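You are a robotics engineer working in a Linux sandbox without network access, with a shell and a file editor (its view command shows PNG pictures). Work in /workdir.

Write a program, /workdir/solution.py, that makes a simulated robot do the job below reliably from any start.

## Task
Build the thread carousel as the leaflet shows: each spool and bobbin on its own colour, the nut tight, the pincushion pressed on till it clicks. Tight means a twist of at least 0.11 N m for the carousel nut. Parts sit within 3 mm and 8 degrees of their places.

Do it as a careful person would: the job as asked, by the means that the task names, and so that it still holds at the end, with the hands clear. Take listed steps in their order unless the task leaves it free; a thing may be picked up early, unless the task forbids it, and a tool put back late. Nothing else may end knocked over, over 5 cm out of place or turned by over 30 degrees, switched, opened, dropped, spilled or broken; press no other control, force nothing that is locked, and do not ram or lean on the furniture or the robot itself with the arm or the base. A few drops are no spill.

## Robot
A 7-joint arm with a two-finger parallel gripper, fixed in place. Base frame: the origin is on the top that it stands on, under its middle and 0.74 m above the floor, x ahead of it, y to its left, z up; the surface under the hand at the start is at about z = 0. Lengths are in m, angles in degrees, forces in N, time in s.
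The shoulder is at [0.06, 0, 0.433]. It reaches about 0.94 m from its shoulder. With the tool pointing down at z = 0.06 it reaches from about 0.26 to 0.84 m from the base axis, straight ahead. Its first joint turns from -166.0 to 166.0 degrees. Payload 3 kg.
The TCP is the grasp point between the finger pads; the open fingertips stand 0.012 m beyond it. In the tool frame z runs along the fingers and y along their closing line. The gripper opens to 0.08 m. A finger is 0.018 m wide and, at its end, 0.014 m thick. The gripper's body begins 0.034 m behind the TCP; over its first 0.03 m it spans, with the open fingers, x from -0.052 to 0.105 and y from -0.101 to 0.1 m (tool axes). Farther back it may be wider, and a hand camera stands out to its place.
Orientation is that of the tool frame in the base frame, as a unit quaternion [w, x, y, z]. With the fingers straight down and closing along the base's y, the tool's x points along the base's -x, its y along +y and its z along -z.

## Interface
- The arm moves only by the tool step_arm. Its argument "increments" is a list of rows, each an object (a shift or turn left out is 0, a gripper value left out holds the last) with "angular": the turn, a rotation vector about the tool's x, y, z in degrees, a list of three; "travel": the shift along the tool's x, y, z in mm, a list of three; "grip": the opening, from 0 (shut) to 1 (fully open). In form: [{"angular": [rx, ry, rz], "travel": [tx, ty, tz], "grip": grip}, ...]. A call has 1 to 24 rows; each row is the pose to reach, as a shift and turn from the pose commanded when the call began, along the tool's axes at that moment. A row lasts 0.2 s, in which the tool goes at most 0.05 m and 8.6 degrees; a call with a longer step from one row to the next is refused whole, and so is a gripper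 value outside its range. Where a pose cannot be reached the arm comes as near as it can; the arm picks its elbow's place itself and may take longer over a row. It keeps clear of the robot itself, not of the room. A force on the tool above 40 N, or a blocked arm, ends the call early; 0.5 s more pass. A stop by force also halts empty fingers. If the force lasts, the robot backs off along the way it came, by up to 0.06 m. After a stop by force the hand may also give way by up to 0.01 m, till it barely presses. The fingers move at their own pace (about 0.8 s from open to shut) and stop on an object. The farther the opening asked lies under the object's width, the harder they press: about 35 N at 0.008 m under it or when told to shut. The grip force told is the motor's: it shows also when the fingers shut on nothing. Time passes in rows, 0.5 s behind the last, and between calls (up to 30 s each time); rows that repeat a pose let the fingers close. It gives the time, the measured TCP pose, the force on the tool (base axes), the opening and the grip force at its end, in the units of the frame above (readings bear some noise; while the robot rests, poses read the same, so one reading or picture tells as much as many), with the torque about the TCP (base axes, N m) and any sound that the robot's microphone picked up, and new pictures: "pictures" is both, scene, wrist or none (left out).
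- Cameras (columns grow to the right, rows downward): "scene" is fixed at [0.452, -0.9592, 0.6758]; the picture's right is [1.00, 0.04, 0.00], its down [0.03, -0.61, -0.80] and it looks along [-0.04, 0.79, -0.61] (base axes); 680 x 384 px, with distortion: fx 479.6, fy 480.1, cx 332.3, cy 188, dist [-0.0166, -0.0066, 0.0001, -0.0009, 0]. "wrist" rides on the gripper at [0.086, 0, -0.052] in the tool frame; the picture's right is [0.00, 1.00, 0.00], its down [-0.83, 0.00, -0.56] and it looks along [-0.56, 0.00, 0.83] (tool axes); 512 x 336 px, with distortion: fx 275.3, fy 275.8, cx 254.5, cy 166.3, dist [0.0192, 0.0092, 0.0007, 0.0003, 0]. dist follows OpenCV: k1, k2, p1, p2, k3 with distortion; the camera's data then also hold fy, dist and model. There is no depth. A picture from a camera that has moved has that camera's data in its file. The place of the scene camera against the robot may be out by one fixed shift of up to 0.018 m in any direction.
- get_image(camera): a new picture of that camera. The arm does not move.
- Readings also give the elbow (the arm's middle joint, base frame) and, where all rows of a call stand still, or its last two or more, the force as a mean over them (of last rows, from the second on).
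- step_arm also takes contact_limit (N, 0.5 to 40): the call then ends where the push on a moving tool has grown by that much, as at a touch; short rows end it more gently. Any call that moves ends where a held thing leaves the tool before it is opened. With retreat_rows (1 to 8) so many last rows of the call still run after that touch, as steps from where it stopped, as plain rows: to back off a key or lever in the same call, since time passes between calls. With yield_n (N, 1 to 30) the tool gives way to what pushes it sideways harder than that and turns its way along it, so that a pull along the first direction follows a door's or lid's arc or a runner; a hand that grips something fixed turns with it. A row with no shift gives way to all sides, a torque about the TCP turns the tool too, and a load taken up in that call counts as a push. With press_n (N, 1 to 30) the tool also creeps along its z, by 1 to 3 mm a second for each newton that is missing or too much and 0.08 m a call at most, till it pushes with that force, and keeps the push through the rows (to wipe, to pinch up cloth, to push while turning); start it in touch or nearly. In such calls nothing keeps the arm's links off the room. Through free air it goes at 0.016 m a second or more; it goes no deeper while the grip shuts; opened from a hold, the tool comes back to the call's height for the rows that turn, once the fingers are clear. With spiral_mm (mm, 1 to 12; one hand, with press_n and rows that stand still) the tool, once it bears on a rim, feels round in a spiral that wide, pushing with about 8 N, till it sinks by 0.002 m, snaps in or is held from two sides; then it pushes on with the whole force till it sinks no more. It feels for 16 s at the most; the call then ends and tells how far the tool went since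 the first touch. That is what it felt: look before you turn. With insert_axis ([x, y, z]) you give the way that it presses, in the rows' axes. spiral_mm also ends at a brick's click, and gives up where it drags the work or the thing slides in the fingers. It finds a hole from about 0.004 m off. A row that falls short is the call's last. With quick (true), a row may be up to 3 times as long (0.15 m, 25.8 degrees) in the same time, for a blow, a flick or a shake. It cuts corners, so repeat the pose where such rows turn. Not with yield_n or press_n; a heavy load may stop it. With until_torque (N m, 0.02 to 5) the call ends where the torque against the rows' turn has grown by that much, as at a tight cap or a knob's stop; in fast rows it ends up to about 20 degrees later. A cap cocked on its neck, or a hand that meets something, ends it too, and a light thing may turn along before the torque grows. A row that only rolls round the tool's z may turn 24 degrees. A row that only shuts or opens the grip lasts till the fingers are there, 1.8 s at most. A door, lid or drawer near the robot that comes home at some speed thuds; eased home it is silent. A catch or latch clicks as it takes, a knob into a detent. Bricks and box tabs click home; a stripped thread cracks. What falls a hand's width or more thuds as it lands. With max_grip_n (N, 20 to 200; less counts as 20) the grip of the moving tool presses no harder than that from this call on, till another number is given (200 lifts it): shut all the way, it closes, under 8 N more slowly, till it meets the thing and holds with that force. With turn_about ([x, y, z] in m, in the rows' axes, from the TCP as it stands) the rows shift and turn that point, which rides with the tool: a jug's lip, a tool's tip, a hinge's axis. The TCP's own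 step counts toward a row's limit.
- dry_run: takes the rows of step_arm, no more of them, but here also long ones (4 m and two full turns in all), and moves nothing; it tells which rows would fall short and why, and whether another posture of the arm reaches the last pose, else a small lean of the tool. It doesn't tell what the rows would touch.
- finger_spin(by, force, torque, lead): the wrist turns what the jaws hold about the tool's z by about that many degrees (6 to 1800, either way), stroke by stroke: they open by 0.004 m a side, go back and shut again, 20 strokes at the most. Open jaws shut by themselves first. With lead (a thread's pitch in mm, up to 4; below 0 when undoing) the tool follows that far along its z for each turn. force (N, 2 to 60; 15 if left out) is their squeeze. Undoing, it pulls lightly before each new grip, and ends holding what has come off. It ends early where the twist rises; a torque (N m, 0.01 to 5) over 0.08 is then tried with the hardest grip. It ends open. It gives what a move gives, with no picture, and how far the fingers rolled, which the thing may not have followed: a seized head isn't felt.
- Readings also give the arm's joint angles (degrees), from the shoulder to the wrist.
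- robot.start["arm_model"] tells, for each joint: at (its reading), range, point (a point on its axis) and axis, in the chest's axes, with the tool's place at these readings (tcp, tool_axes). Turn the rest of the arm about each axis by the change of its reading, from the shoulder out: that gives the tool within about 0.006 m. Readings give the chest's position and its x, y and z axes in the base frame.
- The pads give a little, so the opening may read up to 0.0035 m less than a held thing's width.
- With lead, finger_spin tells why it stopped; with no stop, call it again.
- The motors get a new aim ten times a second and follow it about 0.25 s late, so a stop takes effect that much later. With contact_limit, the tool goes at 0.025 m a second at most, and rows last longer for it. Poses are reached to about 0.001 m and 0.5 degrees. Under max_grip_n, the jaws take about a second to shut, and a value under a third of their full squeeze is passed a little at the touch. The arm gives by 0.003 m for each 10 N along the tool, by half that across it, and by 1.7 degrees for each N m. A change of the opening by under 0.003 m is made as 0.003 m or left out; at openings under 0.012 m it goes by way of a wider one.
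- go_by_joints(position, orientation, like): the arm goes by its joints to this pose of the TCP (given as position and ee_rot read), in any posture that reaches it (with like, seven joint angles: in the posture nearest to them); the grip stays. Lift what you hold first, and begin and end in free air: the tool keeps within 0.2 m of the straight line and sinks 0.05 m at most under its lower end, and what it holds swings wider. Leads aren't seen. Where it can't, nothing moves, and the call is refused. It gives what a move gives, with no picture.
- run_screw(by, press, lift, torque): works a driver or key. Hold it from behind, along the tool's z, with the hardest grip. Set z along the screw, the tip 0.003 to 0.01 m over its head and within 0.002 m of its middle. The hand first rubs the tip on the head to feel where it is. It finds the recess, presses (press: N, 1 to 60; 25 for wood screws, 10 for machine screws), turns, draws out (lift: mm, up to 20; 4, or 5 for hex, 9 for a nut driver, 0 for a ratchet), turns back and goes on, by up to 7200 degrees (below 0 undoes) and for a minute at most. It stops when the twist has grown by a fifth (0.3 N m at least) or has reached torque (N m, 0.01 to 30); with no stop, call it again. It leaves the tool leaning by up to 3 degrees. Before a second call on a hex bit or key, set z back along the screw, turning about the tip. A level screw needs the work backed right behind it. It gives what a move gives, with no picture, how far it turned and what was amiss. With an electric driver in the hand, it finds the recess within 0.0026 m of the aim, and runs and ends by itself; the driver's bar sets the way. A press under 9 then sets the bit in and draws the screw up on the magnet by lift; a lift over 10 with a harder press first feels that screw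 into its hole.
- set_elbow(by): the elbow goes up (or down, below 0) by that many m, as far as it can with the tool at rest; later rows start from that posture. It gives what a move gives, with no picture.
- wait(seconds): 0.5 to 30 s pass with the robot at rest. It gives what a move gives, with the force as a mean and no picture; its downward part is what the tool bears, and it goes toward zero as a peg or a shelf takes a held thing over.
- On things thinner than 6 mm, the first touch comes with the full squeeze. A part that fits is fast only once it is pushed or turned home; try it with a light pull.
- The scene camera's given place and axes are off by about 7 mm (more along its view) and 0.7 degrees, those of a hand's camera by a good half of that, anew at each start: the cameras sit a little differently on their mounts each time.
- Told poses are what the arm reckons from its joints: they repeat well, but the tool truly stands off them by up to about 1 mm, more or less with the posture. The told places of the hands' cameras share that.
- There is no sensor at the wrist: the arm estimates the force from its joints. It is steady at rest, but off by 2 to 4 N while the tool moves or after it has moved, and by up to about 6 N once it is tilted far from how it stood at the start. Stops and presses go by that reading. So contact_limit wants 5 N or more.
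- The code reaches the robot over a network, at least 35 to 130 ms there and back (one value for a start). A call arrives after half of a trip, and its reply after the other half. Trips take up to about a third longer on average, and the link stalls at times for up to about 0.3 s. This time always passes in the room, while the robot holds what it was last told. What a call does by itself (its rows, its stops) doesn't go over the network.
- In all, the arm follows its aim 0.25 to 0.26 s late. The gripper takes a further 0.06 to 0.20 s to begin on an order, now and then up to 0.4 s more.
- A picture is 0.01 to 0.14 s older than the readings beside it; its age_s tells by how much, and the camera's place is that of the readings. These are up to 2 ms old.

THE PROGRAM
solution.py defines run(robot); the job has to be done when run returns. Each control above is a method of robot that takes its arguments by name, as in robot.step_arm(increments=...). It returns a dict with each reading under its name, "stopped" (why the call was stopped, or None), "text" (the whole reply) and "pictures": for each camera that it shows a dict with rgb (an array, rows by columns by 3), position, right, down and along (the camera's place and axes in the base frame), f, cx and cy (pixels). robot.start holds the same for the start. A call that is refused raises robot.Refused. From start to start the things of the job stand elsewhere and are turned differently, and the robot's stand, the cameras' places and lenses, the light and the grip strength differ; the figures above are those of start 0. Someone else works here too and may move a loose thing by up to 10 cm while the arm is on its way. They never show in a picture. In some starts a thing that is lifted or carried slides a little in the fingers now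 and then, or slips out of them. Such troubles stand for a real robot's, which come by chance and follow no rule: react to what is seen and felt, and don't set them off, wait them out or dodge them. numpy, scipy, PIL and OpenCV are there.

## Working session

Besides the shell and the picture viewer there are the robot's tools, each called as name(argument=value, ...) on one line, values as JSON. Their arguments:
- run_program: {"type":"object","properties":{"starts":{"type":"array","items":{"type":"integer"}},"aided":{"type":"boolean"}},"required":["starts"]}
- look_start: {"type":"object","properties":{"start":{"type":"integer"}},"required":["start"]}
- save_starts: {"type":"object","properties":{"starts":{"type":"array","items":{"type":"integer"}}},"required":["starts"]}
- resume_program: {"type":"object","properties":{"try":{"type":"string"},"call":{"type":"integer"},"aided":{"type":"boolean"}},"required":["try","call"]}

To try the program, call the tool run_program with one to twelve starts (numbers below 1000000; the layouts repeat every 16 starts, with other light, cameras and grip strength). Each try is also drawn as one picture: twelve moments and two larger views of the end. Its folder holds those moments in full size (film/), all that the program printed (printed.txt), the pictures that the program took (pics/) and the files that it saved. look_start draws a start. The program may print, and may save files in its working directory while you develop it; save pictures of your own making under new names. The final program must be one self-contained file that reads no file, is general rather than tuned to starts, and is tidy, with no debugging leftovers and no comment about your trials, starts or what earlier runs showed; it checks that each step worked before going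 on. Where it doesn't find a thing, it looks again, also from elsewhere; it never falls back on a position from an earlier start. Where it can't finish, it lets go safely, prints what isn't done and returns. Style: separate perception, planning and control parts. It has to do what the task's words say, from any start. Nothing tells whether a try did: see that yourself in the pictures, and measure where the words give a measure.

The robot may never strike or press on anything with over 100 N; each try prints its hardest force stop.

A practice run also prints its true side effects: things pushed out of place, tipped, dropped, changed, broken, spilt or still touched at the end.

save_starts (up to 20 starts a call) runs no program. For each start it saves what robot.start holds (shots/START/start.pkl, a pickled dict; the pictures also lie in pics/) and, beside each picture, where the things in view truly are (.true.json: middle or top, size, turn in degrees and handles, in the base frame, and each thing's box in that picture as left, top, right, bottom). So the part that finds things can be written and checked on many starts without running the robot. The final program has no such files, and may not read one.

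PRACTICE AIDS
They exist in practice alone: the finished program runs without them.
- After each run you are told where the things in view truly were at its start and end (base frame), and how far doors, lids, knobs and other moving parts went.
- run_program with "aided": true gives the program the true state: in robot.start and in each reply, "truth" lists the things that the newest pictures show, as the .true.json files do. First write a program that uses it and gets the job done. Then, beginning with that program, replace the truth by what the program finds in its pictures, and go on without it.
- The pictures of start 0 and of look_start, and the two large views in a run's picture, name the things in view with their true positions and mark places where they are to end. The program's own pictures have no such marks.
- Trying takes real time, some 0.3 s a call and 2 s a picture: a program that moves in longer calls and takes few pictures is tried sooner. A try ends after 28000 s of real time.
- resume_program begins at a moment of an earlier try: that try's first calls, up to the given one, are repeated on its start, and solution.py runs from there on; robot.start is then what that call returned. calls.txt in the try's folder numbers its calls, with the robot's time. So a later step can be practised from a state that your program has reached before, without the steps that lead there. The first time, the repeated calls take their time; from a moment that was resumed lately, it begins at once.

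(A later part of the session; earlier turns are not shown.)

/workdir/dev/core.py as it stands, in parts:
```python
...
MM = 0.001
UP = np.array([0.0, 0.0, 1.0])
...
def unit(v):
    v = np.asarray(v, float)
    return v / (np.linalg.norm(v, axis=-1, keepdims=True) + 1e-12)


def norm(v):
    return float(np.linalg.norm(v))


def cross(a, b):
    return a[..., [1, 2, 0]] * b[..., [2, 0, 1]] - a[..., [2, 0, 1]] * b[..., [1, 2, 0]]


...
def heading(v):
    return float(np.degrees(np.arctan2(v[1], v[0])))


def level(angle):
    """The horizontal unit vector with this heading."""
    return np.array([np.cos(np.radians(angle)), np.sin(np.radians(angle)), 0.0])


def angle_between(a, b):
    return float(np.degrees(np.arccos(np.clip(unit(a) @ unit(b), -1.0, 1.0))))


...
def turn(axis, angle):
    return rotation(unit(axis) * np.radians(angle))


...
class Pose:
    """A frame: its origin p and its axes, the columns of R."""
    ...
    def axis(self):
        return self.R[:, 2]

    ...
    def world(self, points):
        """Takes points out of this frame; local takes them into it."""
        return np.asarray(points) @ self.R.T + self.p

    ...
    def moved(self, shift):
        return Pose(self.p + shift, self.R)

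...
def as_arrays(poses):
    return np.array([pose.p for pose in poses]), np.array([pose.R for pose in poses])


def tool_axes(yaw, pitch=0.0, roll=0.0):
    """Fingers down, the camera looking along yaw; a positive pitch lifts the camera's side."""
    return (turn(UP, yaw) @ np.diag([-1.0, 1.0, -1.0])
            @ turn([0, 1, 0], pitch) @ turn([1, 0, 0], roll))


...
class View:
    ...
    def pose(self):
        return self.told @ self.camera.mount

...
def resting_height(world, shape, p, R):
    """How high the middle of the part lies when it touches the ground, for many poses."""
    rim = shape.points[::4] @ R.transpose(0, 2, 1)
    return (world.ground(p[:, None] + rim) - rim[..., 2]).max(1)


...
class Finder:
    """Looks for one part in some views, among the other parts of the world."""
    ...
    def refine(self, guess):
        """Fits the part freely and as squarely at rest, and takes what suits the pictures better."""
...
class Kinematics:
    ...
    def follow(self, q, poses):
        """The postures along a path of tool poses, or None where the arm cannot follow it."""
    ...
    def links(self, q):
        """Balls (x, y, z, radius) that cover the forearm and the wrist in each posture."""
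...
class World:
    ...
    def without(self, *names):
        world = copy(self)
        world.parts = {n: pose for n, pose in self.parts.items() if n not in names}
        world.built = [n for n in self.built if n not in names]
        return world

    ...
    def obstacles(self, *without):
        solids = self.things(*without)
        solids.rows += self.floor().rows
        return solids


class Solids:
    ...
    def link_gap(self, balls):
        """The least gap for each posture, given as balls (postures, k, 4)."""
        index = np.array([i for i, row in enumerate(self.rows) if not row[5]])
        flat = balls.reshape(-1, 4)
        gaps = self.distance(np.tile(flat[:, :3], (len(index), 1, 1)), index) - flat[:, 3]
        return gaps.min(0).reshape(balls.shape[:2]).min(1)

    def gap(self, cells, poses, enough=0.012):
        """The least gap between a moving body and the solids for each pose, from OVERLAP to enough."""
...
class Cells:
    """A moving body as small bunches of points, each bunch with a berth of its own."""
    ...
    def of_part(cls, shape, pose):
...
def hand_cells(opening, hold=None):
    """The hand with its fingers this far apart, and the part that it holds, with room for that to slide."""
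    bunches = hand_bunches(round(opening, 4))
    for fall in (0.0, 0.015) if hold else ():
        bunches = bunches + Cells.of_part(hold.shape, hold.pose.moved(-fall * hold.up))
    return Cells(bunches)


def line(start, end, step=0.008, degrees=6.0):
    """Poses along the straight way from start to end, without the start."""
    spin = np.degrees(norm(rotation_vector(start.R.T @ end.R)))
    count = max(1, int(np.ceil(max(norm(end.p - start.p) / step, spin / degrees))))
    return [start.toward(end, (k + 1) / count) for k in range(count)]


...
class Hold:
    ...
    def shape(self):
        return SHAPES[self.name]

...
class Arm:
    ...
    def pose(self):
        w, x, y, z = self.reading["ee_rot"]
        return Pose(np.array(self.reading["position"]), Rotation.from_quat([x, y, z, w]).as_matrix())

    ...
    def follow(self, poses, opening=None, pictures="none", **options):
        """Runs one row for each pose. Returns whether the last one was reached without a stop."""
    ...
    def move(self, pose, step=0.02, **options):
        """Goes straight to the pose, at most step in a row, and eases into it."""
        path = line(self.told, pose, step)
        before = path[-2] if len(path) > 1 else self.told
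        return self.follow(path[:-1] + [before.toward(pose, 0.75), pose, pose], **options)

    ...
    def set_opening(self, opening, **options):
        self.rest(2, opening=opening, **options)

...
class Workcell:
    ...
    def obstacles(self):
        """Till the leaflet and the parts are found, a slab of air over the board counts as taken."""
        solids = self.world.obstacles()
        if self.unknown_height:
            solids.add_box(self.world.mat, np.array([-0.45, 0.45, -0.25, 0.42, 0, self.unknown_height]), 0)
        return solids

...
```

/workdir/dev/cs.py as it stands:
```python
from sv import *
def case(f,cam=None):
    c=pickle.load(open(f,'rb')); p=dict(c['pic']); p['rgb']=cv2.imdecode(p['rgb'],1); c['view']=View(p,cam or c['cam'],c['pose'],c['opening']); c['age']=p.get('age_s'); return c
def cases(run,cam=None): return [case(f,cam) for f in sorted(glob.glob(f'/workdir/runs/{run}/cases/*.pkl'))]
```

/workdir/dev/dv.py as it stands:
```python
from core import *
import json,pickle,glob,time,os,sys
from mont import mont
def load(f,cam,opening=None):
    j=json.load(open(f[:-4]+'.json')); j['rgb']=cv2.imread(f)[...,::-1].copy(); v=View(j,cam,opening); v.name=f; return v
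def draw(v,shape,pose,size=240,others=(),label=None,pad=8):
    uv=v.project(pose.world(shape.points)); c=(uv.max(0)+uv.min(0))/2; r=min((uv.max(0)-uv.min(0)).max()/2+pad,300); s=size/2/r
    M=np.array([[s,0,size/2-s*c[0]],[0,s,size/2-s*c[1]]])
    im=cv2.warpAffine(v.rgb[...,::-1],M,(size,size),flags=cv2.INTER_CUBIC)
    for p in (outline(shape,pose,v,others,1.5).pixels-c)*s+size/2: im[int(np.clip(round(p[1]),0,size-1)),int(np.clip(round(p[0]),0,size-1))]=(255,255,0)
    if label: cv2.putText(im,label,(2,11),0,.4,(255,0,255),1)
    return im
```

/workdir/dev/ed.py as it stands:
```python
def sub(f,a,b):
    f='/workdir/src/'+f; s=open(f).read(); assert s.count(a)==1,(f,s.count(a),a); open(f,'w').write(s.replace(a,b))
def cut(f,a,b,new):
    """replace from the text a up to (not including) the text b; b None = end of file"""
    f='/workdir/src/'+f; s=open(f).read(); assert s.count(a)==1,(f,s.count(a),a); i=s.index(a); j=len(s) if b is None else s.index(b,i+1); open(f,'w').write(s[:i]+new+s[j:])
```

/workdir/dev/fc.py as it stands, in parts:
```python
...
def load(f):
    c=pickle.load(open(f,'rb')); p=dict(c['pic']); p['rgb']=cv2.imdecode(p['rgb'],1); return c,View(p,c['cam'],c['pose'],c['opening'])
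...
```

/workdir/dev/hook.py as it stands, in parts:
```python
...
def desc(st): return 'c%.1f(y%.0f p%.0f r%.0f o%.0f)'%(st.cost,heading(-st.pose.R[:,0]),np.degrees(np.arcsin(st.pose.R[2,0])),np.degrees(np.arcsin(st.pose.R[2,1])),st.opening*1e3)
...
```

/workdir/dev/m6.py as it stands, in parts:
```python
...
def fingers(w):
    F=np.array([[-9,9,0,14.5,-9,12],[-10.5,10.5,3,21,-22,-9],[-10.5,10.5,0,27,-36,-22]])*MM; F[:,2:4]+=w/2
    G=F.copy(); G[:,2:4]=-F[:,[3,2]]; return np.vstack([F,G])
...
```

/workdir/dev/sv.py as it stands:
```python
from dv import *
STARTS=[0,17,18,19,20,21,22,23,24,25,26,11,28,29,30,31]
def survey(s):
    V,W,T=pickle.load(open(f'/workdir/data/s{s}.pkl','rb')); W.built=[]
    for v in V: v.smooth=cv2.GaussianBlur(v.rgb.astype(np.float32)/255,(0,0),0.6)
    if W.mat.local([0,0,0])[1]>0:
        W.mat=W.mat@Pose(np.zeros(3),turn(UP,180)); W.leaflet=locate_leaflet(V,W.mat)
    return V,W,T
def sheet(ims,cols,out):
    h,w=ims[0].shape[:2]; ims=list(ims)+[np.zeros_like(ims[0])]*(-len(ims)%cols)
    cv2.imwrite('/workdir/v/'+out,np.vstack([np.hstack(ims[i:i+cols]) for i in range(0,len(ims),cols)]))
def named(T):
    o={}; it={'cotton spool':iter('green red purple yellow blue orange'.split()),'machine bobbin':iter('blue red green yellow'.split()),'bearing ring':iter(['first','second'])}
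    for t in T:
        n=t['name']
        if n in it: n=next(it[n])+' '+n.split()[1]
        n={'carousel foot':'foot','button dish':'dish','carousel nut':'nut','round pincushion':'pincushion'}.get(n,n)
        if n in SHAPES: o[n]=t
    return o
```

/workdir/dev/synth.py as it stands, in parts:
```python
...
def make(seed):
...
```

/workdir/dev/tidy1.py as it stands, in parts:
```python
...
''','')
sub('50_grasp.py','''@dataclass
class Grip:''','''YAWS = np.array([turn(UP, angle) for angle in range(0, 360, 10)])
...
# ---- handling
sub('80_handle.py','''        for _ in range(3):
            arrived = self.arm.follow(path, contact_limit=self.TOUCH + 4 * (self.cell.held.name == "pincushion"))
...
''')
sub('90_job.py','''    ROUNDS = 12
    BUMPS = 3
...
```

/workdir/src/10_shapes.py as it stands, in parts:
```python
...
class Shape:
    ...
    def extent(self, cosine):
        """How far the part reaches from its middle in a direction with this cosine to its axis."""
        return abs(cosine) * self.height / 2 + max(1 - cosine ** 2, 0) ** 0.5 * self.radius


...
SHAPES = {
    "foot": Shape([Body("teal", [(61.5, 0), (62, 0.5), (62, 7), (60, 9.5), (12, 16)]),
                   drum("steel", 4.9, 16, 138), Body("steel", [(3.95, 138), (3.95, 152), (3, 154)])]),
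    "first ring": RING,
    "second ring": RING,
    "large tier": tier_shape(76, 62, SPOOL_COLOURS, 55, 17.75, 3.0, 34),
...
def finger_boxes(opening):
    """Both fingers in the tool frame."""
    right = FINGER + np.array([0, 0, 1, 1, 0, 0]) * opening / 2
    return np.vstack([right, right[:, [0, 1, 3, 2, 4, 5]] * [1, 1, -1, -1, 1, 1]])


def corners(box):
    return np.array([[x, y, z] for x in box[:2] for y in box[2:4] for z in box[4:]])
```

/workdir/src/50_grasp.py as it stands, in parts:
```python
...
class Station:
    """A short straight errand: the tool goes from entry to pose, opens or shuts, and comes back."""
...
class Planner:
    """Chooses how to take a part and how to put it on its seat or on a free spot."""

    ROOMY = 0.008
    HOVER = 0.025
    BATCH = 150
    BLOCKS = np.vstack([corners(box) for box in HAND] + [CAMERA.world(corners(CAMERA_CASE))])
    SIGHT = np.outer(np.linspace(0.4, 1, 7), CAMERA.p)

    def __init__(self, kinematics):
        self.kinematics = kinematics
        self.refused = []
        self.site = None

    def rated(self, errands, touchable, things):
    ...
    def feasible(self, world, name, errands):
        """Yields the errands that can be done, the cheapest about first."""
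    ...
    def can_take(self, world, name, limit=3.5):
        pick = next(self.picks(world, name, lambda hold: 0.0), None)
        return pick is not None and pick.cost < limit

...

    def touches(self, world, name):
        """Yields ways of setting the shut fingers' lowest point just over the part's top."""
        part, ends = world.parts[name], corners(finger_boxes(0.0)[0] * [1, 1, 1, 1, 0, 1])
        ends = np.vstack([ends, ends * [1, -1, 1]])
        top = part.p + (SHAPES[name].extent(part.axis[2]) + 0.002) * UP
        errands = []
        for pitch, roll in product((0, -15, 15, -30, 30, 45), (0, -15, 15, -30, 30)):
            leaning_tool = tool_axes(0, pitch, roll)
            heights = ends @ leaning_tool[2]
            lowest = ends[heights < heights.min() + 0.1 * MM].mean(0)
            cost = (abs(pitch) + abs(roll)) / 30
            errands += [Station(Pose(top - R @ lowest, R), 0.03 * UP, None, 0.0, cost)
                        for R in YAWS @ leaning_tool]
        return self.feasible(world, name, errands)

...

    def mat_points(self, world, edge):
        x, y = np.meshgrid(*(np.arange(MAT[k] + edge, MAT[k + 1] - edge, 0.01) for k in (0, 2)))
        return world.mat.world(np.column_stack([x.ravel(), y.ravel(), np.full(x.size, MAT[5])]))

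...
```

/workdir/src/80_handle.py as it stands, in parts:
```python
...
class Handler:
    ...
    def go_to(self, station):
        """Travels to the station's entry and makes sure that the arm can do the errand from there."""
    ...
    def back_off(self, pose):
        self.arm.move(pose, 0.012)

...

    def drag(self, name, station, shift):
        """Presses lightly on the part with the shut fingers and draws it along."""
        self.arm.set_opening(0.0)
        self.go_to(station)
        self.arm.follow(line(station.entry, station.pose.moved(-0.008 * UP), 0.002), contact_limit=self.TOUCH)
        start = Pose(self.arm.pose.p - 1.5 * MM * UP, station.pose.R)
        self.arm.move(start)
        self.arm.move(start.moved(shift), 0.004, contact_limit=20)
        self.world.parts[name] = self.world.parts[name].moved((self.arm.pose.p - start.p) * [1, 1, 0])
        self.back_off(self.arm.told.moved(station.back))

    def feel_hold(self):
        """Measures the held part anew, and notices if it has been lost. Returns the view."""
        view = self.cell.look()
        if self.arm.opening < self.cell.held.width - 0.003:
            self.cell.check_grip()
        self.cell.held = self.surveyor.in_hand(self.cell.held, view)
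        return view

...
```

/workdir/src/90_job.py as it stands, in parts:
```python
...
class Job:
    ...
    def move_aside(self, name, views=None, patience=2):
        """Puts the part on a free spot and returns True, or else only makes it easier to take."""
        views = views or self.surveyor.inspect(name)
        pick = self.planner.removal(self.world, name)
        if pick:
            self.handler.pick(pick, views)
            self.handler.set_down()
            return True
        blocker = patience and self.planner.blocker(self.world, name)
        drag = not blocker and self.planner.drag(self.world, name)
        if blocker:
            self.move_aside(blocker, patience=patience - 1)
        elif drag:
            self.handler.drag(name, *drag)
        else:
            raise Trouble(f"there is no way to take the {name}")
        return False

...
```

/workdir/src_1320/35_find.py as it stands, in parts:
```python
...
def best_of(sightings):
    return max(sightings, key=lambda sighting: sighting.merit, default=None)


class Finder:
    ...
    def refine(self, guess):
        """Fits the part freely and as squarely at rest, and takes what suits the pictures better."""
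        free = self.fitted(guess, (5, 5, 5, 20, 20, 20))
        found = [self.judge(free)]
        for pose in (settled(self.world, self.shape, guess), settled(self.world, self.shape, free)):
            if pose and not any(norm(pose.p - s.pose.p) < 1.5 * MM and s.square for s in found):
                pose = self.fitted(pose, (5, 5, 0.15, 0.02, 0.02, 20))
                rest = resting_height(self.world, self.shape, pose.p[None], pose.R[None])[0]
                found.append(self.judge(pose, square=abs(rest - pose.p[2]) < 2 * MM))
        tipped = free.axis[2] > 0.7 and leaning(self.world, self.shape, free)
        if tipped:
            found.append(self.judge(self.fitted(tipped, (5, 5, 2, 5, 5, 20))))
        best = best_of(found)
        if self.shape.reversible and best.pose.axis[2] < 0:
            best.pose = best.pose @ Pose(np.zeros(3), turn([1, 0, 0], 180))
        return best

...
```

```bash
cd /workdir; cat src/45_world.py
```

```text
# =============================================================================
# Planning: room for the hand
# =============================================================================

class World:
    """What is believed to stand where: the mat, the leaflet and the pose of each part."""

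    def __init__(self):
        self.mat = None
        self.leaflet = None
        self.parts = {}
        self.built = []

    def ground(self, points):
        """The height of what a thing would lie on: the table, the mat, the rack or the carousel."""
        x, y, _ = np.moveaxis(self.mat.local(points), -1, 0)
        heights = [box[5] * ((box[0] <= x) & (x <= box[1]) & (box[2] <= y) & (y <= box[3]))
                   for box in (RACK, MAT)]
        for name in set(DECKS) & set(self.built):
            middle, shape = self.parts[name].p, SHAPES[name]
            over = np.linalg.norm((points - middle)[..., :2], axis=-1) < shape.radius
            heights.append(over * (middle[2] - shape.height / 2 + DECKS[name]))
        return np.max(heights, axis=0)

    def seat(self, name):
        """Where the part belongs on the carousel, and how far the post or peg rises above that."""
        carrier, half = CARRIERS[name], SHAPES[name].height / 2
        shape, pose = SHAPES[carrier], self.parts[carrier]
        if carrier != "foot":
            return pose @ Pose(shape.pegs[name.split()[0]] + half * UP), shape.peg_length
        rise = SHAPES["nut"].height - KNOB_TOP if name == "pincushion" else shape.height - STACK[name]
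        middle = pose.world((STACK[name] + half - shape.height / 2) * UP)
        return Pose(middle, swing(UP, pose.axis) @ turn(UP, self.front())), rise

    def front(self):
        """The heading that both tiers turn their red pegs to, as in the leaflet's view from above."""
        if "large tier" in self.built:
            return heading(self.parts["large tier"].R[:, 0])
        return heading(-self.mat.R[:, 1])

    def put(self, name, pose):
        """Records a part's pose; whatever is built onto it goes along."""
        if name in self.built:
            change = pose @ self.parts[name].inverse()
            for rider in self.riders(name):
                self.parts[rider] = change @ self.parts[rider]
        self.parts[name] = pose

    def centre_carousel(self, point):
        """Shifts the foot and all that is built onto it till the post runs through the point."""
        foot = self.parts["foot"]
        self.put("foot", foot.moved((point - foot.p) * [1, 1, 0]))

    def riders(self, name):
        return [n for n in self.built if n != name and name in (CARRIERS[n], "foot")]

    def loose(self):
        return [name for name in self.parts if name not in self.built]

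    def is_on_carousel(self, name):
        return bool(self.without(name).ground(self.parts[name].p) > RACK[5])

    def lift_off(self, name):
        """How far a part that stands round its post or peg has to rise to come free of it."""
        if CARRIERS[name] not in self.built or name == "foot":
            return 0.0
        seat, rise = self.seat(name)
        x, y, z = seat.local(self.parts[name].p)
        return max(rise - z, 0.0) if np.hypot(x, y) < 0.006 else 0.0

    def without(self, *names):
        world = copy(self)
        world.parts = {n: pose for n, pose in self.parts.items() if n not in names}
        world.built = [n for n in self.built if n not in names]
        return world

    def ahead(self, name):
        """The world as it will be when this part's turn has come."""
        world = self.without()
        for earlier in ORDER[1:ORDER.index(name)]:
            if earlier not in world.built:
                world.parts[earlier] = world.seat(earlier)[0]
                world.built.append(earlier)
        return world

    def others(self, *names):
        return [(SHAPES[n], pose) for n, pose in self.parts.items() if n not in names]

    def screens(self, *names):
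        """Everything that may hide the named parts."""
        return self.others(*names) + [(MAT, self.mat), (RACK, self.mat), (LEAFLET, self.leaflet)]

    def floor(self):
        """The table and the mat, which the fingers may come very close to."""
        solids = Solids()
        solids.add_box(Pose(np.zeros(3)), np.array([-3, 3, -3, 3, -1, 0]), 0)
        solids.add_box(self.mat, MAT, 0)
        return solids

    def things(self, *without):
        """All that stands on the floor, but for the named parts."""
        solids = Solids()
        for box in [RACK, *RACK_PINS]:
            solids.add_box(self.mat, box, 0)
        solids.add_box(self.mat, WALL, 20 * MM)
        solids.add_box(self.leaflet, LEAFLET, 6 * MM)
        for box in ROBOT_BODY:
            solids.add_box(Pose(np.zeros(3)), box, 2 * MM, robot=True)
        for shape, pose in self.others(*without):
            solids.add_part(shape, pose, 0.5 * MM)
        return solids

    def obstacles(self, *without):
        solids = self.things(*without)
        solids.rows += self.floor().rows
        return solids


class Solids:
    """Boxes and drums, each with the berth that it is to be given."""

    OVERLAP = -0.004

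    def __init__(self):
        self.rows = []
        self.table = None

    def add_box(self, pose, box, berth, robot=False):
        low, high = box[::2], box[1::2]
        self.rows.append((pose.world((low + high) / 2), pose.R, (high - low) / 2, False, berth, robot))

    def add_part(self, shape, pose, berth):
        for x, y, radius, low, high in shape.outer:
            half = np.array([radius, 1.0, (high - low) / 2])
            self.rows.append((pose.world([x, y, (low + high) / 2]), pose.R, half, True, berth, False))

    def distance(self, points, index):
        """From points (n, k, 3) to the solids index (n): the gaps (n, k) beyond the berth."""
        if self.table is None:
            self.table = [np.array(column) for column in zip(*self.rows)]
        centre, R, half, is_drum, berth, _ = (column[index] for column in self.table)
        q = np.abs((points - centre[:, None]) @ R)
        q[is_drum, :, 0] = np.hypot(q[is_drum, :, 0], q[is_drum, :, 1])
        q -= half[:, None]
        outside = np.maximum(q, 0)
        return (np.sqrt(np.einsum("nki,nki->nk", outside, outside))
                + np.minimum(q.max(2), 0) - berth[:, None])

    def point_gaps(self, points):
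        index = np.arange(len(self.rows))
        return self.distance(np.tile(points, (len(index), 1, 1)), index).min(0)

    def link_gap(self, balls):
        """The least gap for each posture, given as balls (postures, k, 4)."""
        index = np.array([i for i, row in enumerate(self.rows) if not row[5]])
        flat = balls.reshape(-1, 4)
        gaps = self.distance(np.tile(flat[:, :3], (len(index), 1, 1)), index) - flat[:, 3]
        return gaps.min(0).reshape(balls.shape[:2]).min(1)

    def gap(self, cells, poses, enough=0.012):
        """The least gap between a moving body and the solids for each pose, from OVERLAP to enough."""
        p, R = as_arrays(poses)
        index = np.arange(len(self.rows))
        near = self.distance(np.tile(p, (len(index), 1, 1)), index) < cells.reach + enough
        solid, pose = np.nonzero(near)
        centres = p[:, None] + cells.centres @ R.transpose(0, 2, 1)
        rough = self.distance(centres[pose], solid) - cells.radii - cells.berths
        pair, cell = np.nonzero(rough < enough)
        least = np.full(len(poses), enough)
        np.minimum.at(least, pose[pair], rough[pair, cell] + 2 * cells.radii[cell])
        worth = rough[pair, cell] < least[pose[pair]]
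        worth &= least[pose[pair]] > self.OVERLAP
        solid, pose, cell = solid[pair[worth]], pose[pair[worth]], cell[worth]
        if len(cell):
            points = p[pose][:, None] + cells.points[cell] @ R[pose].transpose(0, 2, 1)
            np.minimum.at(least, pose, self.distance(points, solid).min(1) - cells.berths[cell])
        return np.maximum(least, self.OVERLAP)


class Cells:
    """A moving body as small bunches of points, each bunch with a berth of its own."""

    LATTICE = np.array([[x, y, z] for x in range(4) for y in range(4) for z in range(4)
                        if {x, y, z} & {0, 3}]) / 3

    def __init__(self, bunches):
        self.points = np.array([points for points, _ in bunches])
        self.berths = np.array([berth for _, berth in bunches])
        self.centres = self.points.mean(1)
        self.radii = np.linalg.norm(self.points - self.centres[:, None], axis=2).max(1)
        self.reach = (np.linalg.norm(self.centres, axis=1) + self.radii + self.berths).max()

    @classmethod
    def of_box(cls, box, size, berth, pose=Pose(np.zeros(3))):
        span = box[1::2] - box[::2]
        count = np.ceil(span / size).astype(int)
        return [(pose.world(box[::2] + (np.array(cell) + cls.LATTICE) * span / count), berth)
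                for cell in np.ndindex(*count)]

    @classmethod
    def of_part(cls, shape, pose):
        points = []
        for x, y, radius, low, high in shape.outer:
            rings = [(radius, z) for z in np.linspace(low, high, int((high - low) / 0.006) + 2)]
            rings += [(r, z) for r in np.arange(0.003, radius, 0.006) for z in (low, high)]
            points += [circle((x, y), r, z, int(r / 0.0008) + 6) for r, z in rings]
        bunches, pending = [], [pose.world(np.vstack(points))]
        while pending:
            group = pending.pop()
            if len(group) <= len(cls.LATTICE):
                bunches.append((np.resize(group, cls.LATTICE.shape), 0.0))
            else:
                pending += np.array_split(group[group[:, np.ptp(group, axis=0).argmax()].argsort()], 2)
        return bunches


HAND_BUNCHES = (Cells.of_box(CAMERA_CASE, 0.02, 3 * MM, CAMERA)
                + [bunch for k, box in enumerate(HAND)
                   for bunch in Cells.of_box(box, 0.021 if k < 3 else 0.028, 3 * MM)])


@lru_cache(maxsize=32)
def hand_bunches(opening):
    return HAND_BUNCHES + [bunch for box in finger_boxes(opening)
                           for bunch in Cells.of_box(box, 0.0145, 1 * MM)]


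def hand_cells(opening, hold=None):
    """The hand with its fingers this far apart, and the part that it holds, with room for that to slide."""
    bunches = hand_bunches(round(opening, 4))
    for fall in (0.0, 0.015) if hold else ():
        bunches = bunches + Cells.of_part(hold.shape, hold.pose.moved(-fall * hold.up))
    return Cells(bunches)


def line(start, end, step=0.008, degrees=6.0):
    """Poses along the straight way from start to end, without the start."""
    spin = np.degrees(norm(rotation_vector(start.R.T @ end.R)))
    count = max(1, int(np.ceil(max(norm(end.p - start.p) / step, spin / degrees))))
    return [start.toward(end, (k + 1) / count) for k in range(count)]


class Router:
    """Finds ways through free air, as postures that the joints pass through in straight lines."""

    BERTH = 0.015

    def __init__(self, kinematics, world):
        self.kinematics, self.world = kinematics, world

    def tool_poses(self, postures):
        _, _, at, frames = self.kinematics.forward(postures)
        return [Pose(p, R) for p, R in zip(at, frames)]

    def gaps(self, postures, cells, solids):
        return np.minimum(solids.gap(cells, self.tool_poses(postures), self.BERTH),
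                          solids.link_gap(self.kinematics.links(postures)))

    def is_clear(self, a, b, cells, solids, berth):
        """Near its ends a way may be as tight as the ends themselves."""
        count = int(np.abs(b - a) @ [0.7, 0.7, 0.4, 0.5, 0.25, 0.25, 0.12] / 0.025) + 3
        gaps = self.gaps(np.linspace(a, b, count), cells, solids)
        k = np.arange(count)
        asked = np.minimum(gaps[0] + 0.003 * k, gaps[-1] + 0.003 * k[::-1]) - 0.001
        return bool((gaps >= np.minimum(asked, berth - 1e-6)).all())

    def way_out(self, pose, posture, cells, solids):
        """The nearest pose with room all round that a straight move reaches, and its posture."""
        for direction in (UP, unit(UP - pose.axis), -pose.axis):
            poses = [pose.moved(far * direction) for far in np.arange(0, 0.18, 0.01)]
            gaps = solids.gap(cells, poses, self.BERTH)
            free = np.argmax(gaps > self.BERTH - 1e-6)
            if free and gaps[:free].min() > min(gaps[0], 0.003) - 0.001:
                path = self.kinematics.follow(posture, line(pose, poses[free], 0.03))
                if path is not None:
                    return poses[free], path[-1]
        return pose, posture

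    def raised(self, posture):
        """Postures above this one, with the hand drawn toward the middle of its reach."""
        pose = self.tool_poses(posture)[0]
        bearing, radius = level(heading(pose.p)), norm(pose.p[:2])
        found = []
        for lift, pull in ((0.05, 0), (0.11, 0), (0.18, 0), (0.06, 0.3), (0.14, 0.5), (0.24, 0.7)):
            goal = pose.moved(lift * UP + pull * (0.5 - radius) * bearing)
            path = self.kinematics.follow(posture, line(pose, goal, 0.06))
            if path is not None:
                found.append(path[-1])
        return found

    def route(self, start, goal, cells, solids):
        """The postures to pass after start, the last being goal; None if no way is found."""
        return (self.search(start, goal, cells, solids, self.BERTH)
                or self.search(start, goal, cells, solids, self.BERTH / 2))

    def search(self, start, goal, cells, solids, berth):
        """The shortest route with this berth by way of raised postures, testing only the legs it needs."""
        if self.is_clear(start, goal, cells, solids, berth):
            return [goal]
        nodes = [start, goal, *self.raised(start), *self.raised(goal)]
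        for share in (0.0, 0.5, 1.0):
            between = start + share * (goal - start)
            nodes.append(np.array([between[0], -0.1, 0, 2.2, 0, 0.9, between[6]]))
        nodes = [q for q, gap in zip(nodes, self.gaps(np.array(nodes), cells, solids))
                 if gap > berth - 1e-6 or q is start or q is goal]
        length = np.array([[0.3 + norm((a - b) * [1, 1, 1, 1, 0.5, 0.5, 0.2]) for a in nodes]
                           for b in nodes])
        tested = set()
        while True:
            cost, before = dijkstra(np.where(np.isinf(length), 0, length), indices=0,
                                    return_predecessors=True)
            if np.isinf(cost[1]):
                return None
            order = [1]
            while order[0] != 0:
                order.insert(0, before[order[0]])
            for i, j in zip(order[:-1], order[1:]):
                if (i, j) not in tested and not self.is_clear(nodes[i], nodes[j], cells, solids, berth):
                    length[i, j] = length[j, i] = np.inf
                    break
                tested.add((i, j))
            else:
                return [nodes[i] for i in order[1:]]

    def hops(self, start, goal):
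        """Splits a move till the tool stays near the straight line in each piece."""
        at = np.array([t.p for t in self.tool_poses(np.linspace(start, goal, 7))])
        if np.linalg.norm(at - np.linspace(at[0], at[-1], 7), axis=1).max() < 0.045:
            return [goal]
        middle = (start + goal) / 2
        return self.hops(start, middle) + self.hops(middle, goal)
```

```bash
cd /workdir; cat solution.py; cat dev/synth.py; cat dev/det.py; cat dev/ed.py; sed -n 1,200p src/10_shapes.py | grep -n "finger_boxes" -A12 | head -60; ls runs | tail -30
```

```text
import sys; sys.path.insert(0,'/workdir/dev')
import hook
from hook import *
def run(robot):
    j=resumed(robot,'037_start2009',31,2009); h=j.handler; w=j.world; a=j.cell.arm
    def R(t): log('    ',t,f1(1e3*a.pose.p),'F',f1(a.force),(a.reading['stopped'] or '')[:80])
    for name,mode in [('first ring',0),('first ring',1),('nut',0),('nut',1),('dish',1)]:
        try:
            j.surveyor.inspect(name); p0=w.parts[name].p.copy()
            st=next(j.planner.touches(w,name)); shift={'first ring':[0,-.03,0],'nut':[-.03,0,0],'dish':[0,.02,0]}[name]; shift=np.array(shift)
            log('drag',name,mode,desc(st),f1(1e3*st.pose.p))
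            a.set_opening(0.0); h.go_to(st); R('entry')
            a.follow(line(st.entry, st.pose.moved(-0.008 * UP), 0.002), contact_limit=6); R('touch')
            if mode==0:
                start = Pose(a.pose.p - 1.5 * MM * UP, st.pose.R); a.move(start); a.rest(3); R('pressed')
                a.move(start.moved(shift), 0.004, contact_limit=20); R('end')
            else:
                a.follow([a.told]*3+line(a.told,a.told.moved(shift),0.003),press_n=6,insert_axis=(-UP@a.told.R).tolist()); R('end'); a.told=a.pose
            h.back_off(a.told.moved(st.back))
            w.parts[name]=w.parts[name].moved(shift/2)
            j.surveyor.inspect(name)
            log('  moved',f1(1e3*(w.parts[name].p-p0)))
        except Trouble as t: log('trouble',t)
from core import *
import pickle,sys,time,glob
from multiprocessing import Pool
from rack import RUNS
def stock(run):
    n=int([l for l in open(f'/workdir/runs/{run}/log.txt') if 'stock' in l][0].split('#')[1].split()[0])
    return pickle.load(open(f'/workdir/runs/{run}/state_{n}.pkl','rb'))[0]
WS=[stock(r) for r in RUNS]; K=Kinematics(pickle.load(open('/workdir/shots/9/start.pkl','rb')))
KINDS=['bobbin']*4+['spool']*3+['ring']*2+['nut']*2+['dish','pincushion']
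def make(seed):
    g=np.random.default_rng(seed)
    while True:
        li=g.integers(len(WS)); W=WS[li].without(); kind=g.choice(KINDS); name=g.choice([n for n in W.parts if kind in n]); sh=SHAPES[name]
        O=WS[g.integers(len(WS))]; at=O.mat.local(O.parts[g.choice([n for n in O.parts if kind in n])].p)+np.append(g.normal(0,.025,2),0)
        lying=kind in('spool','bobbin','nut','ring') and g.random()<(.1 if kind=='ring' else .3)
        R=turn(level(g.uniform(0,360)),90) if lying else np.eye(3); W=W.without(name)
        p=W.mat.world(at)
        if g.random()<.5:   # slide it down off an edge till it only touches
            d=W.mat.R@level(g.choice([0,90,180,270]))
            for k in range(14):
                q=p+k*MM*d
                if np.ptp(W.ground(q+sh.points@R.T))==0: p=q; break
        p[2]=resting_height(W,sh,p[None],R[None])[0]; pose=Pose(p,R)
        if not lying: pose=leaning(W,sh,pose) or pose
        elif np.ptp(W.ground(p+sh.points@R.T))>0: continue
        if norm(p[:2])>.9 or not -.2<at[1]<.18 or abs(at[0])>.41: continue
        S=W.things(); S.rows=S.rows[1:]
        if S.point_gaps(pose.world(sh.points)).min()<0: continue
        W.parts[name]=pose; return li,W,name
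def one(seed):
    li,W,name=make(seed); P=Planner(K); t=time.time(); r=P.removal(W,name); how='ok' if r else None
    if not r: b=P.blocker(W,name); how='blocker' if b else 'FAIL'
    p=W.parts[name]
    return '%d %s %s L%s at %s tilt %.0f head %.0f r %.2f cost %.1f t%.0f'%(seed,how,name,RUNS[li][-4:],(W.mat.local(p.p)*1e3).round(),angle_between(p.axis,UP),heading(p.axis@W.mat.R),norm(p.p[:2]),r.cost if r else -1,time.time()-t)
if __name__=='__main__':
    S=range(*map(int,sys.argv[1].split(':'))) if ':' in sys.argv[1] else list(map(int,sys.argv[1:]))
    for r in Pool(2).imap_unordered(one,S): print(r,flush=True)
from sv import *
from multiprocessing import Pool
ORDER=['large tier','foot','small tier','pincushion','dish']+[c+' spool' for c in SPOOL_COLOURS]+['nut','red bobbin','green bobbin','blue bobbin','yellow bobbin','first ring','second ring']
def one(s):
    V,W,T=survey(s); N=named(T); W.parts={}; out=[]; t=time.time(); S={}
    for n in ORDER:
        f=Finder(W,n,V).search(W.mat,(.47,.27)); S[n]=f
        if f is None: out.append(n+' NONE'); continue
        W.parts[n]=f.pose
        kind=n.split()[-1]; c=[np.array(t['centre']) for k,t in N.items() if (k==n or (kind=='ring' or s==31) and k.split()[-1]==kind)]
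        e=min([norm(x-f.pose.p) for x in c])*1e3 if c else -1
        if e>(2 if f.square else 3.5) or not f.sure or f.edges<.6 or (n=='nut' and not f.square): out.append('%s e%.1f tilt%.1f p%.2f e%.2f s%.1f'%(n,e,angle_between(f.pose.axis,UP),f.paint,f.edges,f.seen))
    pickle.dump((W,S),open(f'/workdir/data/d{s}.pkl','wb'))
    return '%d %.0fs '%(s,time.time()-t)+' | '.join(out)
if __name__=='__main__':
    cv2.setNumThreads(1)
    with Pool(2) as p:
        for r in p.imap(one,[int(a) for a in sys.argv[1:]] or STARTS): print(r)
def sub(f,a,b):
    f='/workdir/src/'+f; s=open(f).read(); assert s.count(a)==1,(f,s.count(a),a); open(f,'w').write(s.replace(a,b))
def cut(f,a,b,new):
    """replace from the text a up to (not including) the text b; b None = end of file"""
    f='/workdir/src/'+f; s=open(f).read(); assert s.count(a)==1,(f,s.count(a),a); i=s.index(a); j=len(s) if b is None else s.index(b,i+1); open(f,'w').write(s[:i]+new+s[j:])
191:def finger_boxes(opening):
192-    """Both fingers in the tool frame."""
193-    right = FINGER + np.array([0, 0, 1, 1, 0, 0]) * opening / 2
194-    return np.vstack([right, right[:, [0, 1, 3, 2, 4, 5]] * [1, 1, -1, -1, 1, 1]])
195-
196-
197-def corners(box):
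198-    return np.array([[x, y, z] for x in box[:2] for y in box[2:4] for z in box[4:]])
199-
037_start2008
037_start2009
037_start2010
037_start2011
037_start2013
037_start2014
037_start2015
037_start3046
038_start2015
039_start2015
040_start2015
041_start2009
042_start2009
043_start4001
043_start4003
043_start4005
043_start4006
043_start4008
043_start4009
044_start4000
044_start4002
044_start4004
044_start4007
044_start4010
044_start4011
044_start4012
044_start4013
044_start4014
044_start4015
045_start2009
```

```bash
cd /workdir; cp -r src src_1420; cd dev; export OMP_NUM_THREADS=1 OPENBLAS_NUM_THREADS=1
(time python3 det.py > /tmp/det_before.txt) 2>&1 | grep real
python3 - <<'E'
from ed import *
sub('35_find.py','''        best = best_of(found)
        if self.shape.reversible''','''        best = best_of(found)
        best = best_of(s for s in found if s.square and s.sure and norm(s.pose.p - best.pose.p)
                       + self.shape.radius * norm(cross(s.pose.axis, best.pose.axis)) < 3 * MM) or best
        if self.shape.reversible''')
E
../build.sh; python3 det.py > /tmp/det_after.txt; cat /tmp/det_before.txt; echo; cat /tmp/det_after.txt; sed -n 150,190p ../src/10_shapes.py
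```

```text
real	1m50.419s
0 14s 
17 12s 
18 13s 
19 16s 
20 12s 
21 12s 
22 13s 
23 14s 
24 14s 
25 18s 
26 12s nut e-1.0 tilt134.3 p0.77 e0.81 s8.2
11 14s 
28 11s 
29 12s nut e-1.0 tilt134.3 p0.63 e0.82 s7.5
30 13s 
31 11s orange spool e101.0 tilt0.0 p0.77 e0.85 s4.4 | yellow spool e151.4 tilt0.0 p0.78 e0.81 s6.8 | purple spool e92.8 tilt0.0 p0.61 e0.77 s6.8 | nut e1.0 tilt8.6 p0.85 e0.72 s9.6 | first ring e243.4 tilt0.0 p0.88 e0.82 s12.4

0 16s 
17 13s 
18 13s 
19 16s 
20 12s 
21 12s 
22 13s 
23 14s red bobbin e2.1 tilt90.0 p0.71 e0.57 s10.8 | yellow bobbin e2.1 tilt0.0 p0.70 e0.76 s11.6
24 14s 
25 19s 
26 13s nut e-1.0 tilt134.3 p0.77 e0.81 s8.2
11 16s 
28 13s 
29 14s nut e-1.0 tilt134.3 p0.63 e0.82 s7.5
30 14s 
31 12s orange spool e101.0 tilt0.0 p0.77 e0.85 s4.4 | yellow spool e151.4 tilt0.0 p0.78 e0.81 s6.8 | purple spool e92.8 tilt0.0 p0.61 e0.77 s6.8 | nut e1.0 tilt8.6 p0.85 e0.72 s9.6 | first ring e243.4 tilt0.0 p0.88 e0.82 s12.4
BOBBINS = [f"{colour} bobbin" for colour in BOBBIN_COLOURS]
ORDER = ["foot", "first ring", "large tier", *SPOOLS, "second ring", "small tier", *BOBBINS,
         "dish", "nut", "pincushion"]
CARRIERS = {name: "large tier" if name in SPOOLS else "small tier" if name in BOBBINS else "foot"
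            for name in ORDER}
FASTENED = ("nut", "pincushion")
KNOB_TOP = 19.5 * MM
STACK = {"first ring": 16 * MM, "large tier": 24 * MM, "second ring": 86 * MM, "small tier": 94 * MM,
         "dish": 130 * MM, "nut": 142.8 * MM, "pincushion": 143.2 * MM + KNOB_TOP}
# The faces of the carousel that a fallen part may lie on, above each one's own underside.
DECKS = {"foot": 12 * MM, "large tier": 8 * MM, "small tier": 8 * MM, "dish": 6 * MM}

# The work board and what stands round it, as boxes (x0, x1, y0, y1, z0, z1) in mm.
# The mat's frame lies on the table under its middle, with y toward the leaflet.
MAT = np.array([-350, 350, -150, 150, 0, 8]) * MM
RACK = np.array([104, 321, -121, -89, 8, 18]) * MM
RACK_PINS = [np.array([x - 3, x + 3, -107, -102, 18, 27]) * MM for x in (131, 186, 241, 296)]
WALL = np.array([-1500, 1500, 420, 900, 0, 2000]) * MM
# The leaflet's frame: x along its lower edge, y up the sheet, z out of its face.
LEAFLET = np.array([-210, 210, 0, 303, -6, 0]) * MM
# Its darkest drawings, as discs (x, y, radius) in mm.
DRAWINGS = [(-151, 52, 8), (-51, 50, 12), (50, 79, 8), (50, 35, 23), (150, 47, 35), (-110, 88, 6),
            (-13, 88, 6), (-171, 112, 10), (-133, 112, 10), (-51, 132, 21), (50, 123, 18),
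            (-151, 207, 15), (-51, 205, 20), (50, 220, 22), (150, 220, 24)]
LEAFLET_LEAN = 61.5
LEAFLET_PLACE = np.array([-15, 203, 2]) * MM

# The robot: its plate and trunk in the base frame, the hand in the tool frame.
ROBOT_BODY = np.array([[-200, 146, -132, 216, 67, 101], [-110, 145, -95, 95, 100, 520],
                       [-115, 115, -115, 115, 0, 67]]) * MM
HAND = np.array([[-25, 25, -101, 101, -50, -34], [-32, 32, -104, 104, -105, -50],
                 [-52, -32, -20, 20, -88, -46], [32, 85, -7, 7, -102, -64],
                 [-36, 36, -104, -40, -150, -105], [-15, 15, 40, 104, -125, -105]]) * MM
FINGER = np.array([[-9, 9, 0, 14, -9, 12], [-10.5, 10.5, 3, 22, -22, -9],
                   [-10.5, 10.5, 0, 28, -34, -22]]) * MM
CAMERA = Pose(np.array([86.3, 0, -52]) * MM,
              np.array([[0, -0.8264, -0.5631], [1, 0, 0], [0, -0.5631, 0.8264]]))
CAMERA_CASE = np.array([-16, 16, -14, 14, -27, 0]) * MM
FULL_OPENING = 0.08
```

```bash
cd /workdir; grep -n "second ring" runs/044_start4002/log.txt | head; cat dev/one.py | head -30; cd dev; cat > /tmp/r.py <<'E'
import sys; sys.path.insert(0,'/workdir/dev')
from sv import *
import core
V,W,T=survey(23); N=named(T)
W0,S=pickle.load(open('/workdir/data/d23.pkl','rb'))
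oj=Finder.judge
for n in ('red bobbin','yellow bobbin'):
    c=np.array(N[n]['centre'])
    def j(s,pose,square=False):
        r=oj(s,pose,square); print(n,'tilt %.1f'%angle_between(pose.axis,UP),np.round(1e3*(pose.p-c),1),'p%.2f e%.2f m%.2f'%(r.paint,r.edges,r.merit),square); return r
    Finder.judge=j
    Finder(W0,n,V).refine(W0.parts[n])
E
python3 /tmp/r.py
```

```text
126: 609 == second ring #319
127: 614  inspect second ring [192.9 -36.   10.4] tilt 3 err -
128: 620 == aside second ring #324
129: 698 == second ring #333
130: 711  inspect second ring [205.  -39.4  12. ] tilt 0 err -
135: 726 !! second ring: go_by_joints was refused: it found no way there; nothing moved
136: 726 == second ring #344
137: 731  inspect second ring [204.9 -39.4  12. ] tilt 0 err -
from cs import *
# one.py run:call:name ... draws the believed pose, and a refit
ims=[]
for a in sys.argv[1:]:
    run,n,name=a.split(':'); c=case(f'/workdir/runs/{run}/cases/{int(n):04d}.pkl'); W=c['world']; v=c['view']
    held=c['held'] is not None and c['held'].name==name
    p=c['pose']@c['held'].pose if held else W.parts[name]
    f=Finder(W,name,[v],aloft=held or name in W.built); s=f.judge(p); q=f.fitted(p,(1.5,1.5,1.5,3,3,10),rough=1.5*MM); t=f.judge(q)
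    print(a,c['stack'][3:7],'p%.2f e%.2f s%.1f'%(s.paint,s.edges,s.seen),'-> p%.2f e%.2f'%(t.paint,t.edges),((q.p-p.p)*1e3).round(1))
    ims+=[cv2.resize(v.rgb[...,::-1],(384,252)),cv2.resize(draw(v,SHAPES[name],p,252,pad=25),(384,252))]
sheet(ims,4 if len(ims)>2 else 2,'a.png')
red bobbin tilt 84.6 [-1.5 -0.1 -0.7] p0.81 e0.64 m2.64 False
red bobbin tilt 90.0 [-2.1  0.6  0.2] p0.71 e0.57 m2.53 True
yellow bobbin tilt 3.2 [-1.4  0.8 -1.2] p0.75 e0.82 m3.12 False
yellow bobbin tilt 0.0 [-1.9  0.9 -0.2] p0.70 e0.76 m3.09 True
```

```bash
cd /workdir/dev; nproc; export OMP_NUM_THREADS=1 OPENBLAS_NUM_THREADS=1; timeout 560 python3 synth.py 0:200 > /tmp/synth.txt; wc -l /tmp/synth.txt; grep -v ' ok ' /tmp/synth.txt
```

```text
2
200 /tmp/synth.txt
25 blocker first ring L2003 at [-303. -115.   12.] tilt 0 head 0 r 0.22 cost -1.0 t14
20 blocker first ring L2007 at [-318.  -96.   23.] tilt 90 head 29 r 0.23 cost -1.0 t26
53 blocker green bobbin L2003 at [ 336. -114.   14.] tilt 0 head 0 r 0.85 cost -1.0 t20
44 FAIL yellow bobbin L2010 at [311. 178.   6.] tilt 0 head 0 r 0.89 cost -1.0 t42
86 blocker first ring L2015 at [-279. -131.   12.] tilt 0 head 0 r 0.23 cost -1.0 t16
92 blocker second ring L3046 at [-301.  -31.   12.] tilt 0 head 0 r 0.29 cost -1.0 t28
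103 blocker second ring L2002 at [-213. -170.    4.] tilt 0 head 0 r 0.25 cost -1.0 t11
108 blocker red bobbin L2013 at [359. -43.   8.] tilt 12 head 180 r 0.89 cost -1.0 t17
138 FAIL nut L2008 at [252. 168.  15.] tilt 0 head 0 r 0.89 cost -1.0 t14
150 FAIL first ring L2011 at [ 117. -183.    4.] tilt 0 head 0 r 0.24 cost -1.0 t21
166 blocker green bobbin L2002 at [362.  26.   6.] tilt 0 head 0 r 0.86 cost -1.0 t16
182 FAIL red bobbin L2011 at [ 160. -138.   18.] tilt 90 head -155 r 0.22 cost -1.0 t66
```

```bash
cd /workdir; diff -r src src_1420; head -c 300 solution.py
```

```text
diff -r src/35_find.py src_1420/35_find.py
222,223d221
<         best = best_of(s for s in found if s.square and s.sure and norm(s.pose.p - best.pose.p)
<                        + self.shape.radius * norm(cross(s.pose.axis, best.pose.axis)) < 3 * MM) or best
import sys; sys.path.insert(0,'/workdir/dev')
import hook
from hook import *
def run(robot):
    j=resumed(robot,'037_start2009',31,2009); h=j.handler; w=j.world; a=j.cell.arm
    def R(t): log('    ',t,f1(1e3*a.pose.p),'F',f1(a.force),(a.reading['stopped'] or '')[:80])
    for name,mode in [('first
```

```bash
cd /workdir/dev; export OMP_NUM_THREADS=1 OPENBLAS_NUM_THREADS=1; grep -n "def extent" -A5 ../src/10_shapes.py
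python3 - <<'E'
from ed import *
cut('50_grasp.py','    def touches(self, world, name):','    def mat_points(','''    def behind(self, world, name, direction):
        """Yields ways of setting the shut fingers down just behind the part, to push it in this direction."""
        part, ends = world.parts[name], np.vstack([corners(box) for box in finger_boxes(0.0)[::3]])
        start = part.p - (SHAPES[name].extent(direction @ part.axis) + self.RUN_UP) * direction
        start[2] = part.p[2] - SHAPES[name].extent(part.axis[2]) + 2 * MM
        errands = []
        for side, tip, lean in product(range(0, 360, 90), (0, -12, 12), (0, -15, 15, -30, 30)):
            R = turn(direction, lean) @ turn(cross(UP, direction), tip) @ tool_axes(heading(direction) + side)
            points = ends @ R.T
            ahead, heights = points @ direction, points[:, 2]
            weights = np.exp((ahead - ahead.max()) / 0.002 - (heights - heights.min()) / 0.005)
            front = [*np.average(points, 0, weights)[:2], heights.min()]
            errands.append(Station(Pose(start - front, R), 0.04 * UP, None, 0.0, (abs(tip) + abs(lean)) / 20))
        return self.feasible(world, name, errands)

    def push(self, world, name):
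        """A station and a level stroke that push the part to where it can be taken, or None."""
        part, shape, others = world.parts[name], SHAPES[name], world.without(name)
        things, cells = others.things(), Cells(Cells.of_part(shape, Pose(np.zeros(3))))
        shifts = [far * world.mat.R @ level(angle) for far in (0.025, 0.05) for angle in range(0, 360, 30)]
        for shift in sorted(shifts, key=lambda shift: abs(norm((part.p + shift)[:2]) - 0.52)):
            way, stroke = [part] + line(part, part.moved(shift)), shift + self.RUN_UP * unit(shift)
            heights, gaps = resting_height(others, shape, *as_arrays(way)), things.gap(cells, way)
            if np.ptp(heights) > 1 * MM or gaps.min() < min(gaps[0], 0.002) - 1 * MM:
                continue
            station = next((station for station in self.behind(world, name, unit(shift))
                            if self.can_slide(others, station, stroke)), None)
            later = world.without()
            later.parts[name] = way[-1]
            if station and self.can_take(later, name, 6):
                return station, stroke
        return None

    def can_slide(self, world, station, stroke):
        way, solids = line(station.pose, station.pose.moved(stroke), 0.01), world.obstacles()
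        path = self.kinematics.follow(station.posture, way)
        return (path is not None and solids.gap(hand_cells(0.0), way).min() > 0
                and solids.link_gap(self.kinematics.links(path)).min() > 0)

''')
sub('50_grasp.py','''    HOVER = 0.025
''','''    HOVER = 0.025
    RUN_UP = 0.005
''')
cut('80_handle.py','    def drag(self, name, station, shift):','    def feel_hold(','''    def push(self, name, station, stroke):
        """Slides the part along with the side of the shut fingers."""
        self.arm.set_opening(0.0)
        self.go_to(station)
        self.planner.refused.append(station.pose)
        if self.arm.move(station.pose, 0.003, contact_limit=self.TOUCH):
            self.arm.move(station.pose.moved(stroke), 0.003, contact_limit=self.TOUCH + 2)
            direction = unit(stroke)
            pushed = max((self.arm.pose.p - station.pose.p) @ direction - Planner.RUN_UP, 0.0)
            self.world.parts[name] = self.world.parts[name].moved(pushed * direction)
            self.back_off(self.arm.told.moved(-Planner.RUN_UP * direction))
        self.back_off(self.arm.told.moved(station.back))

''')
sub('90_job.py','''        drag = not blocker and self.planner.drag(self.world, name)''','''        push = not blocker and self.planner.push(self.world, name)''')
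sub('90_job.py','''        elif drag:
            self.handler.drag(name, *drag)''','''        elif push:
            self.handler.push(name, *push)''')
E
../build.sh; cat > dragt.py <<'E'
from synth import *
from hook import desc
def t(seed):
    li,W,name=make(seed); P=Planner(K); t0=time.time(); r=P.push(W,name)
    return seed,name,r and (desc(r[0]),(1e3*r[1]@W.mat.R).round()),round(time.time()-t0)
for r in Pool(2).imap(t,map(int,sys.argv[1:])): print(r)
E
timeout 500 python3 dragt.py 44 138 150 182 25 20 53 86 92 103 108 166
```

```text
48:    def extent(self, cosine):
49-        """How far the part reaches from its middle in a direction with this cosine to its axis."""
50-        return abs(cosine) * self.height / 2 + max(1 - cosine ** 2, 0) ** 0.5 * self.radius
51-
52-
53-class Skin:
(44, np.str_('yellow bobbin'), None, 1)
(138, np.str_('nut'), None, 0)
(150, np.str_('first ring'), None, 0)
(182, np.str_('red bobbin'), None, 0)
(25, np.str_('first ring'), None, 1)
(20, np.str_('first ring'), None, 1)
(53, np.str_('green bobbin'), None, 0)
(86, np.str_('first ring'), None, 1)
(92, np.str_('second ring'), None, 1)
(103, np.str_('second ring'), None, 1)
(108, np.str_('red bobbin'), None, 0)
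(166, np.str_('green bobbin'), None, 4)
```

```bash
cd /workdir/dev; export OMP_NUM_THREADS=1 OPENBLAS_NUM_THREADS=1; cat > /tmp/p.py <<'E'
import sys; sys.path.insert(0,'/workdir/dev')
from synth import *
for seed in map(int,sys.argv[1:]):
    li,W,name=make(seed); P=Planner(K)
    part,shape,others=W.parts[name],SHAPES[name],W.without(name)
    things,cells=others.things(),Cells(Cells.of_part(shape,Pose(np.zeros(3))))
    out=[]
    for a in range(0,360,30):
        shift=0.025*W.mat.R@level(a); way=[part]+line(part,part.moved(shift))
        heights,gaps=resting_height(others,shape,*as_arrays(way)),things.gap(cells,way)
        ok=not(np.ptp(heights)>MM or gaps.min()<min(gaps[0],.002)-MM)
        b=list(P.behind(W,name,unit(shift)))
        out.append('%d:%s%d/%d'%(a,'' if ok else 'x',len(b),sum(P.can_slide(others,s,shift*1.2) for s in b)))
    print(seed,name,' '.join(out))
E
python3 /tmp/p.py 1 2 3 44 138 150 182 25 53 86 92 103 166
```

```text
1 blue spool 0:0/0 30:x0/0 60:x0/0 90:x0/0 120:x0/0 150:x0/0 180:0/0 210:0/0 240:x0/0 270:x0/0 300:x0/0 330:0/0
2 pincushion 0:7/4 30:6/5 60:8/4 90:3/3 120:0/0 150:0/0 180:0/0 210:0/0 240:0/0 270:2/1 300:x0/0 330:x0/0
3 red bobbin 0:7/1 30:11/4 60:8/2 90:2/1 120:5/3 150:0/0 180:0/0 210:0/0 240:0/0 270:0/0 300:2/0 330:7/2
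44 yellow bobbin 0:2/0 30:0/0 60:0/0 90:0/0 120:0/0 150:0/0 180:0/0 210:0/0 240:x0/0 270:x0/0 300:x0/0 330:0/0
138 nut 0:2/0 30:0/0 60:0/0 90:0/0 120:0/0 150:0/0 180:0/0 210:x0/0 240:x0/0 270:x0/0 300:x0/0 330:x0/0
150 first ring 0:0/0 30:0/0 60:x0/0 90:x0/0 120:x0/0 150:x0/0 180:x0/0 210:x0/0 240:0/0 270:0/0 300:0/0 330:0/0
182 red bobbin 0:0/0 30:x0/0 60:x0/0 90:x0/0 120:x0/0 150:x0/0 180:0/0 210:0/0 240:x0/0 270:x0/0 300:x0/0 330:0/0
25 first ring 0:x0/0 30:0/0 60:0/0 90:0/0 120:0/0 150:0/0 180:0/0 210:0/0 240:1/0 270:0/0 300:x1/0 330:x0/0
53 green bobbin 0:x0/0 30:x0/0 60:x10/0 90:x13/0 120:x7/0 150:x0/0 180:x0/0 210:x0/0 240:0/0 270:0/0 300:0/0 330:x0/0
86 first ring 0:0/0 30:0/0 60:0/0 90:0/0 120:0/0 150:0/0 180:0/0 210:0/0 240:0/0 270:x0/0 300:x0/0 330:x0/0
92 second ring 0:x0/0 30:x0/0 60:0/0 90:0/0 120:0/0 150:0/0 180:0/0 210:0/0 240:0/0 270:x4/0 300:x0/0 330:x0/0
103 second ring 0:0/0 30:x0/0 60:x0/0 90:x1/0 120:x4/1 150:x4/2 180:0/0 210:0/0 240:0/0 270:0/0 300:0/0 330:0/0
166 green bobbin 0:0/0 30:0/0 60:0/0 90:0/0 120:x0/0 150:x0/0 180:x0/0 210:x0/0 240:x0/0 270:2/2 300:0/0 330:0/0
```

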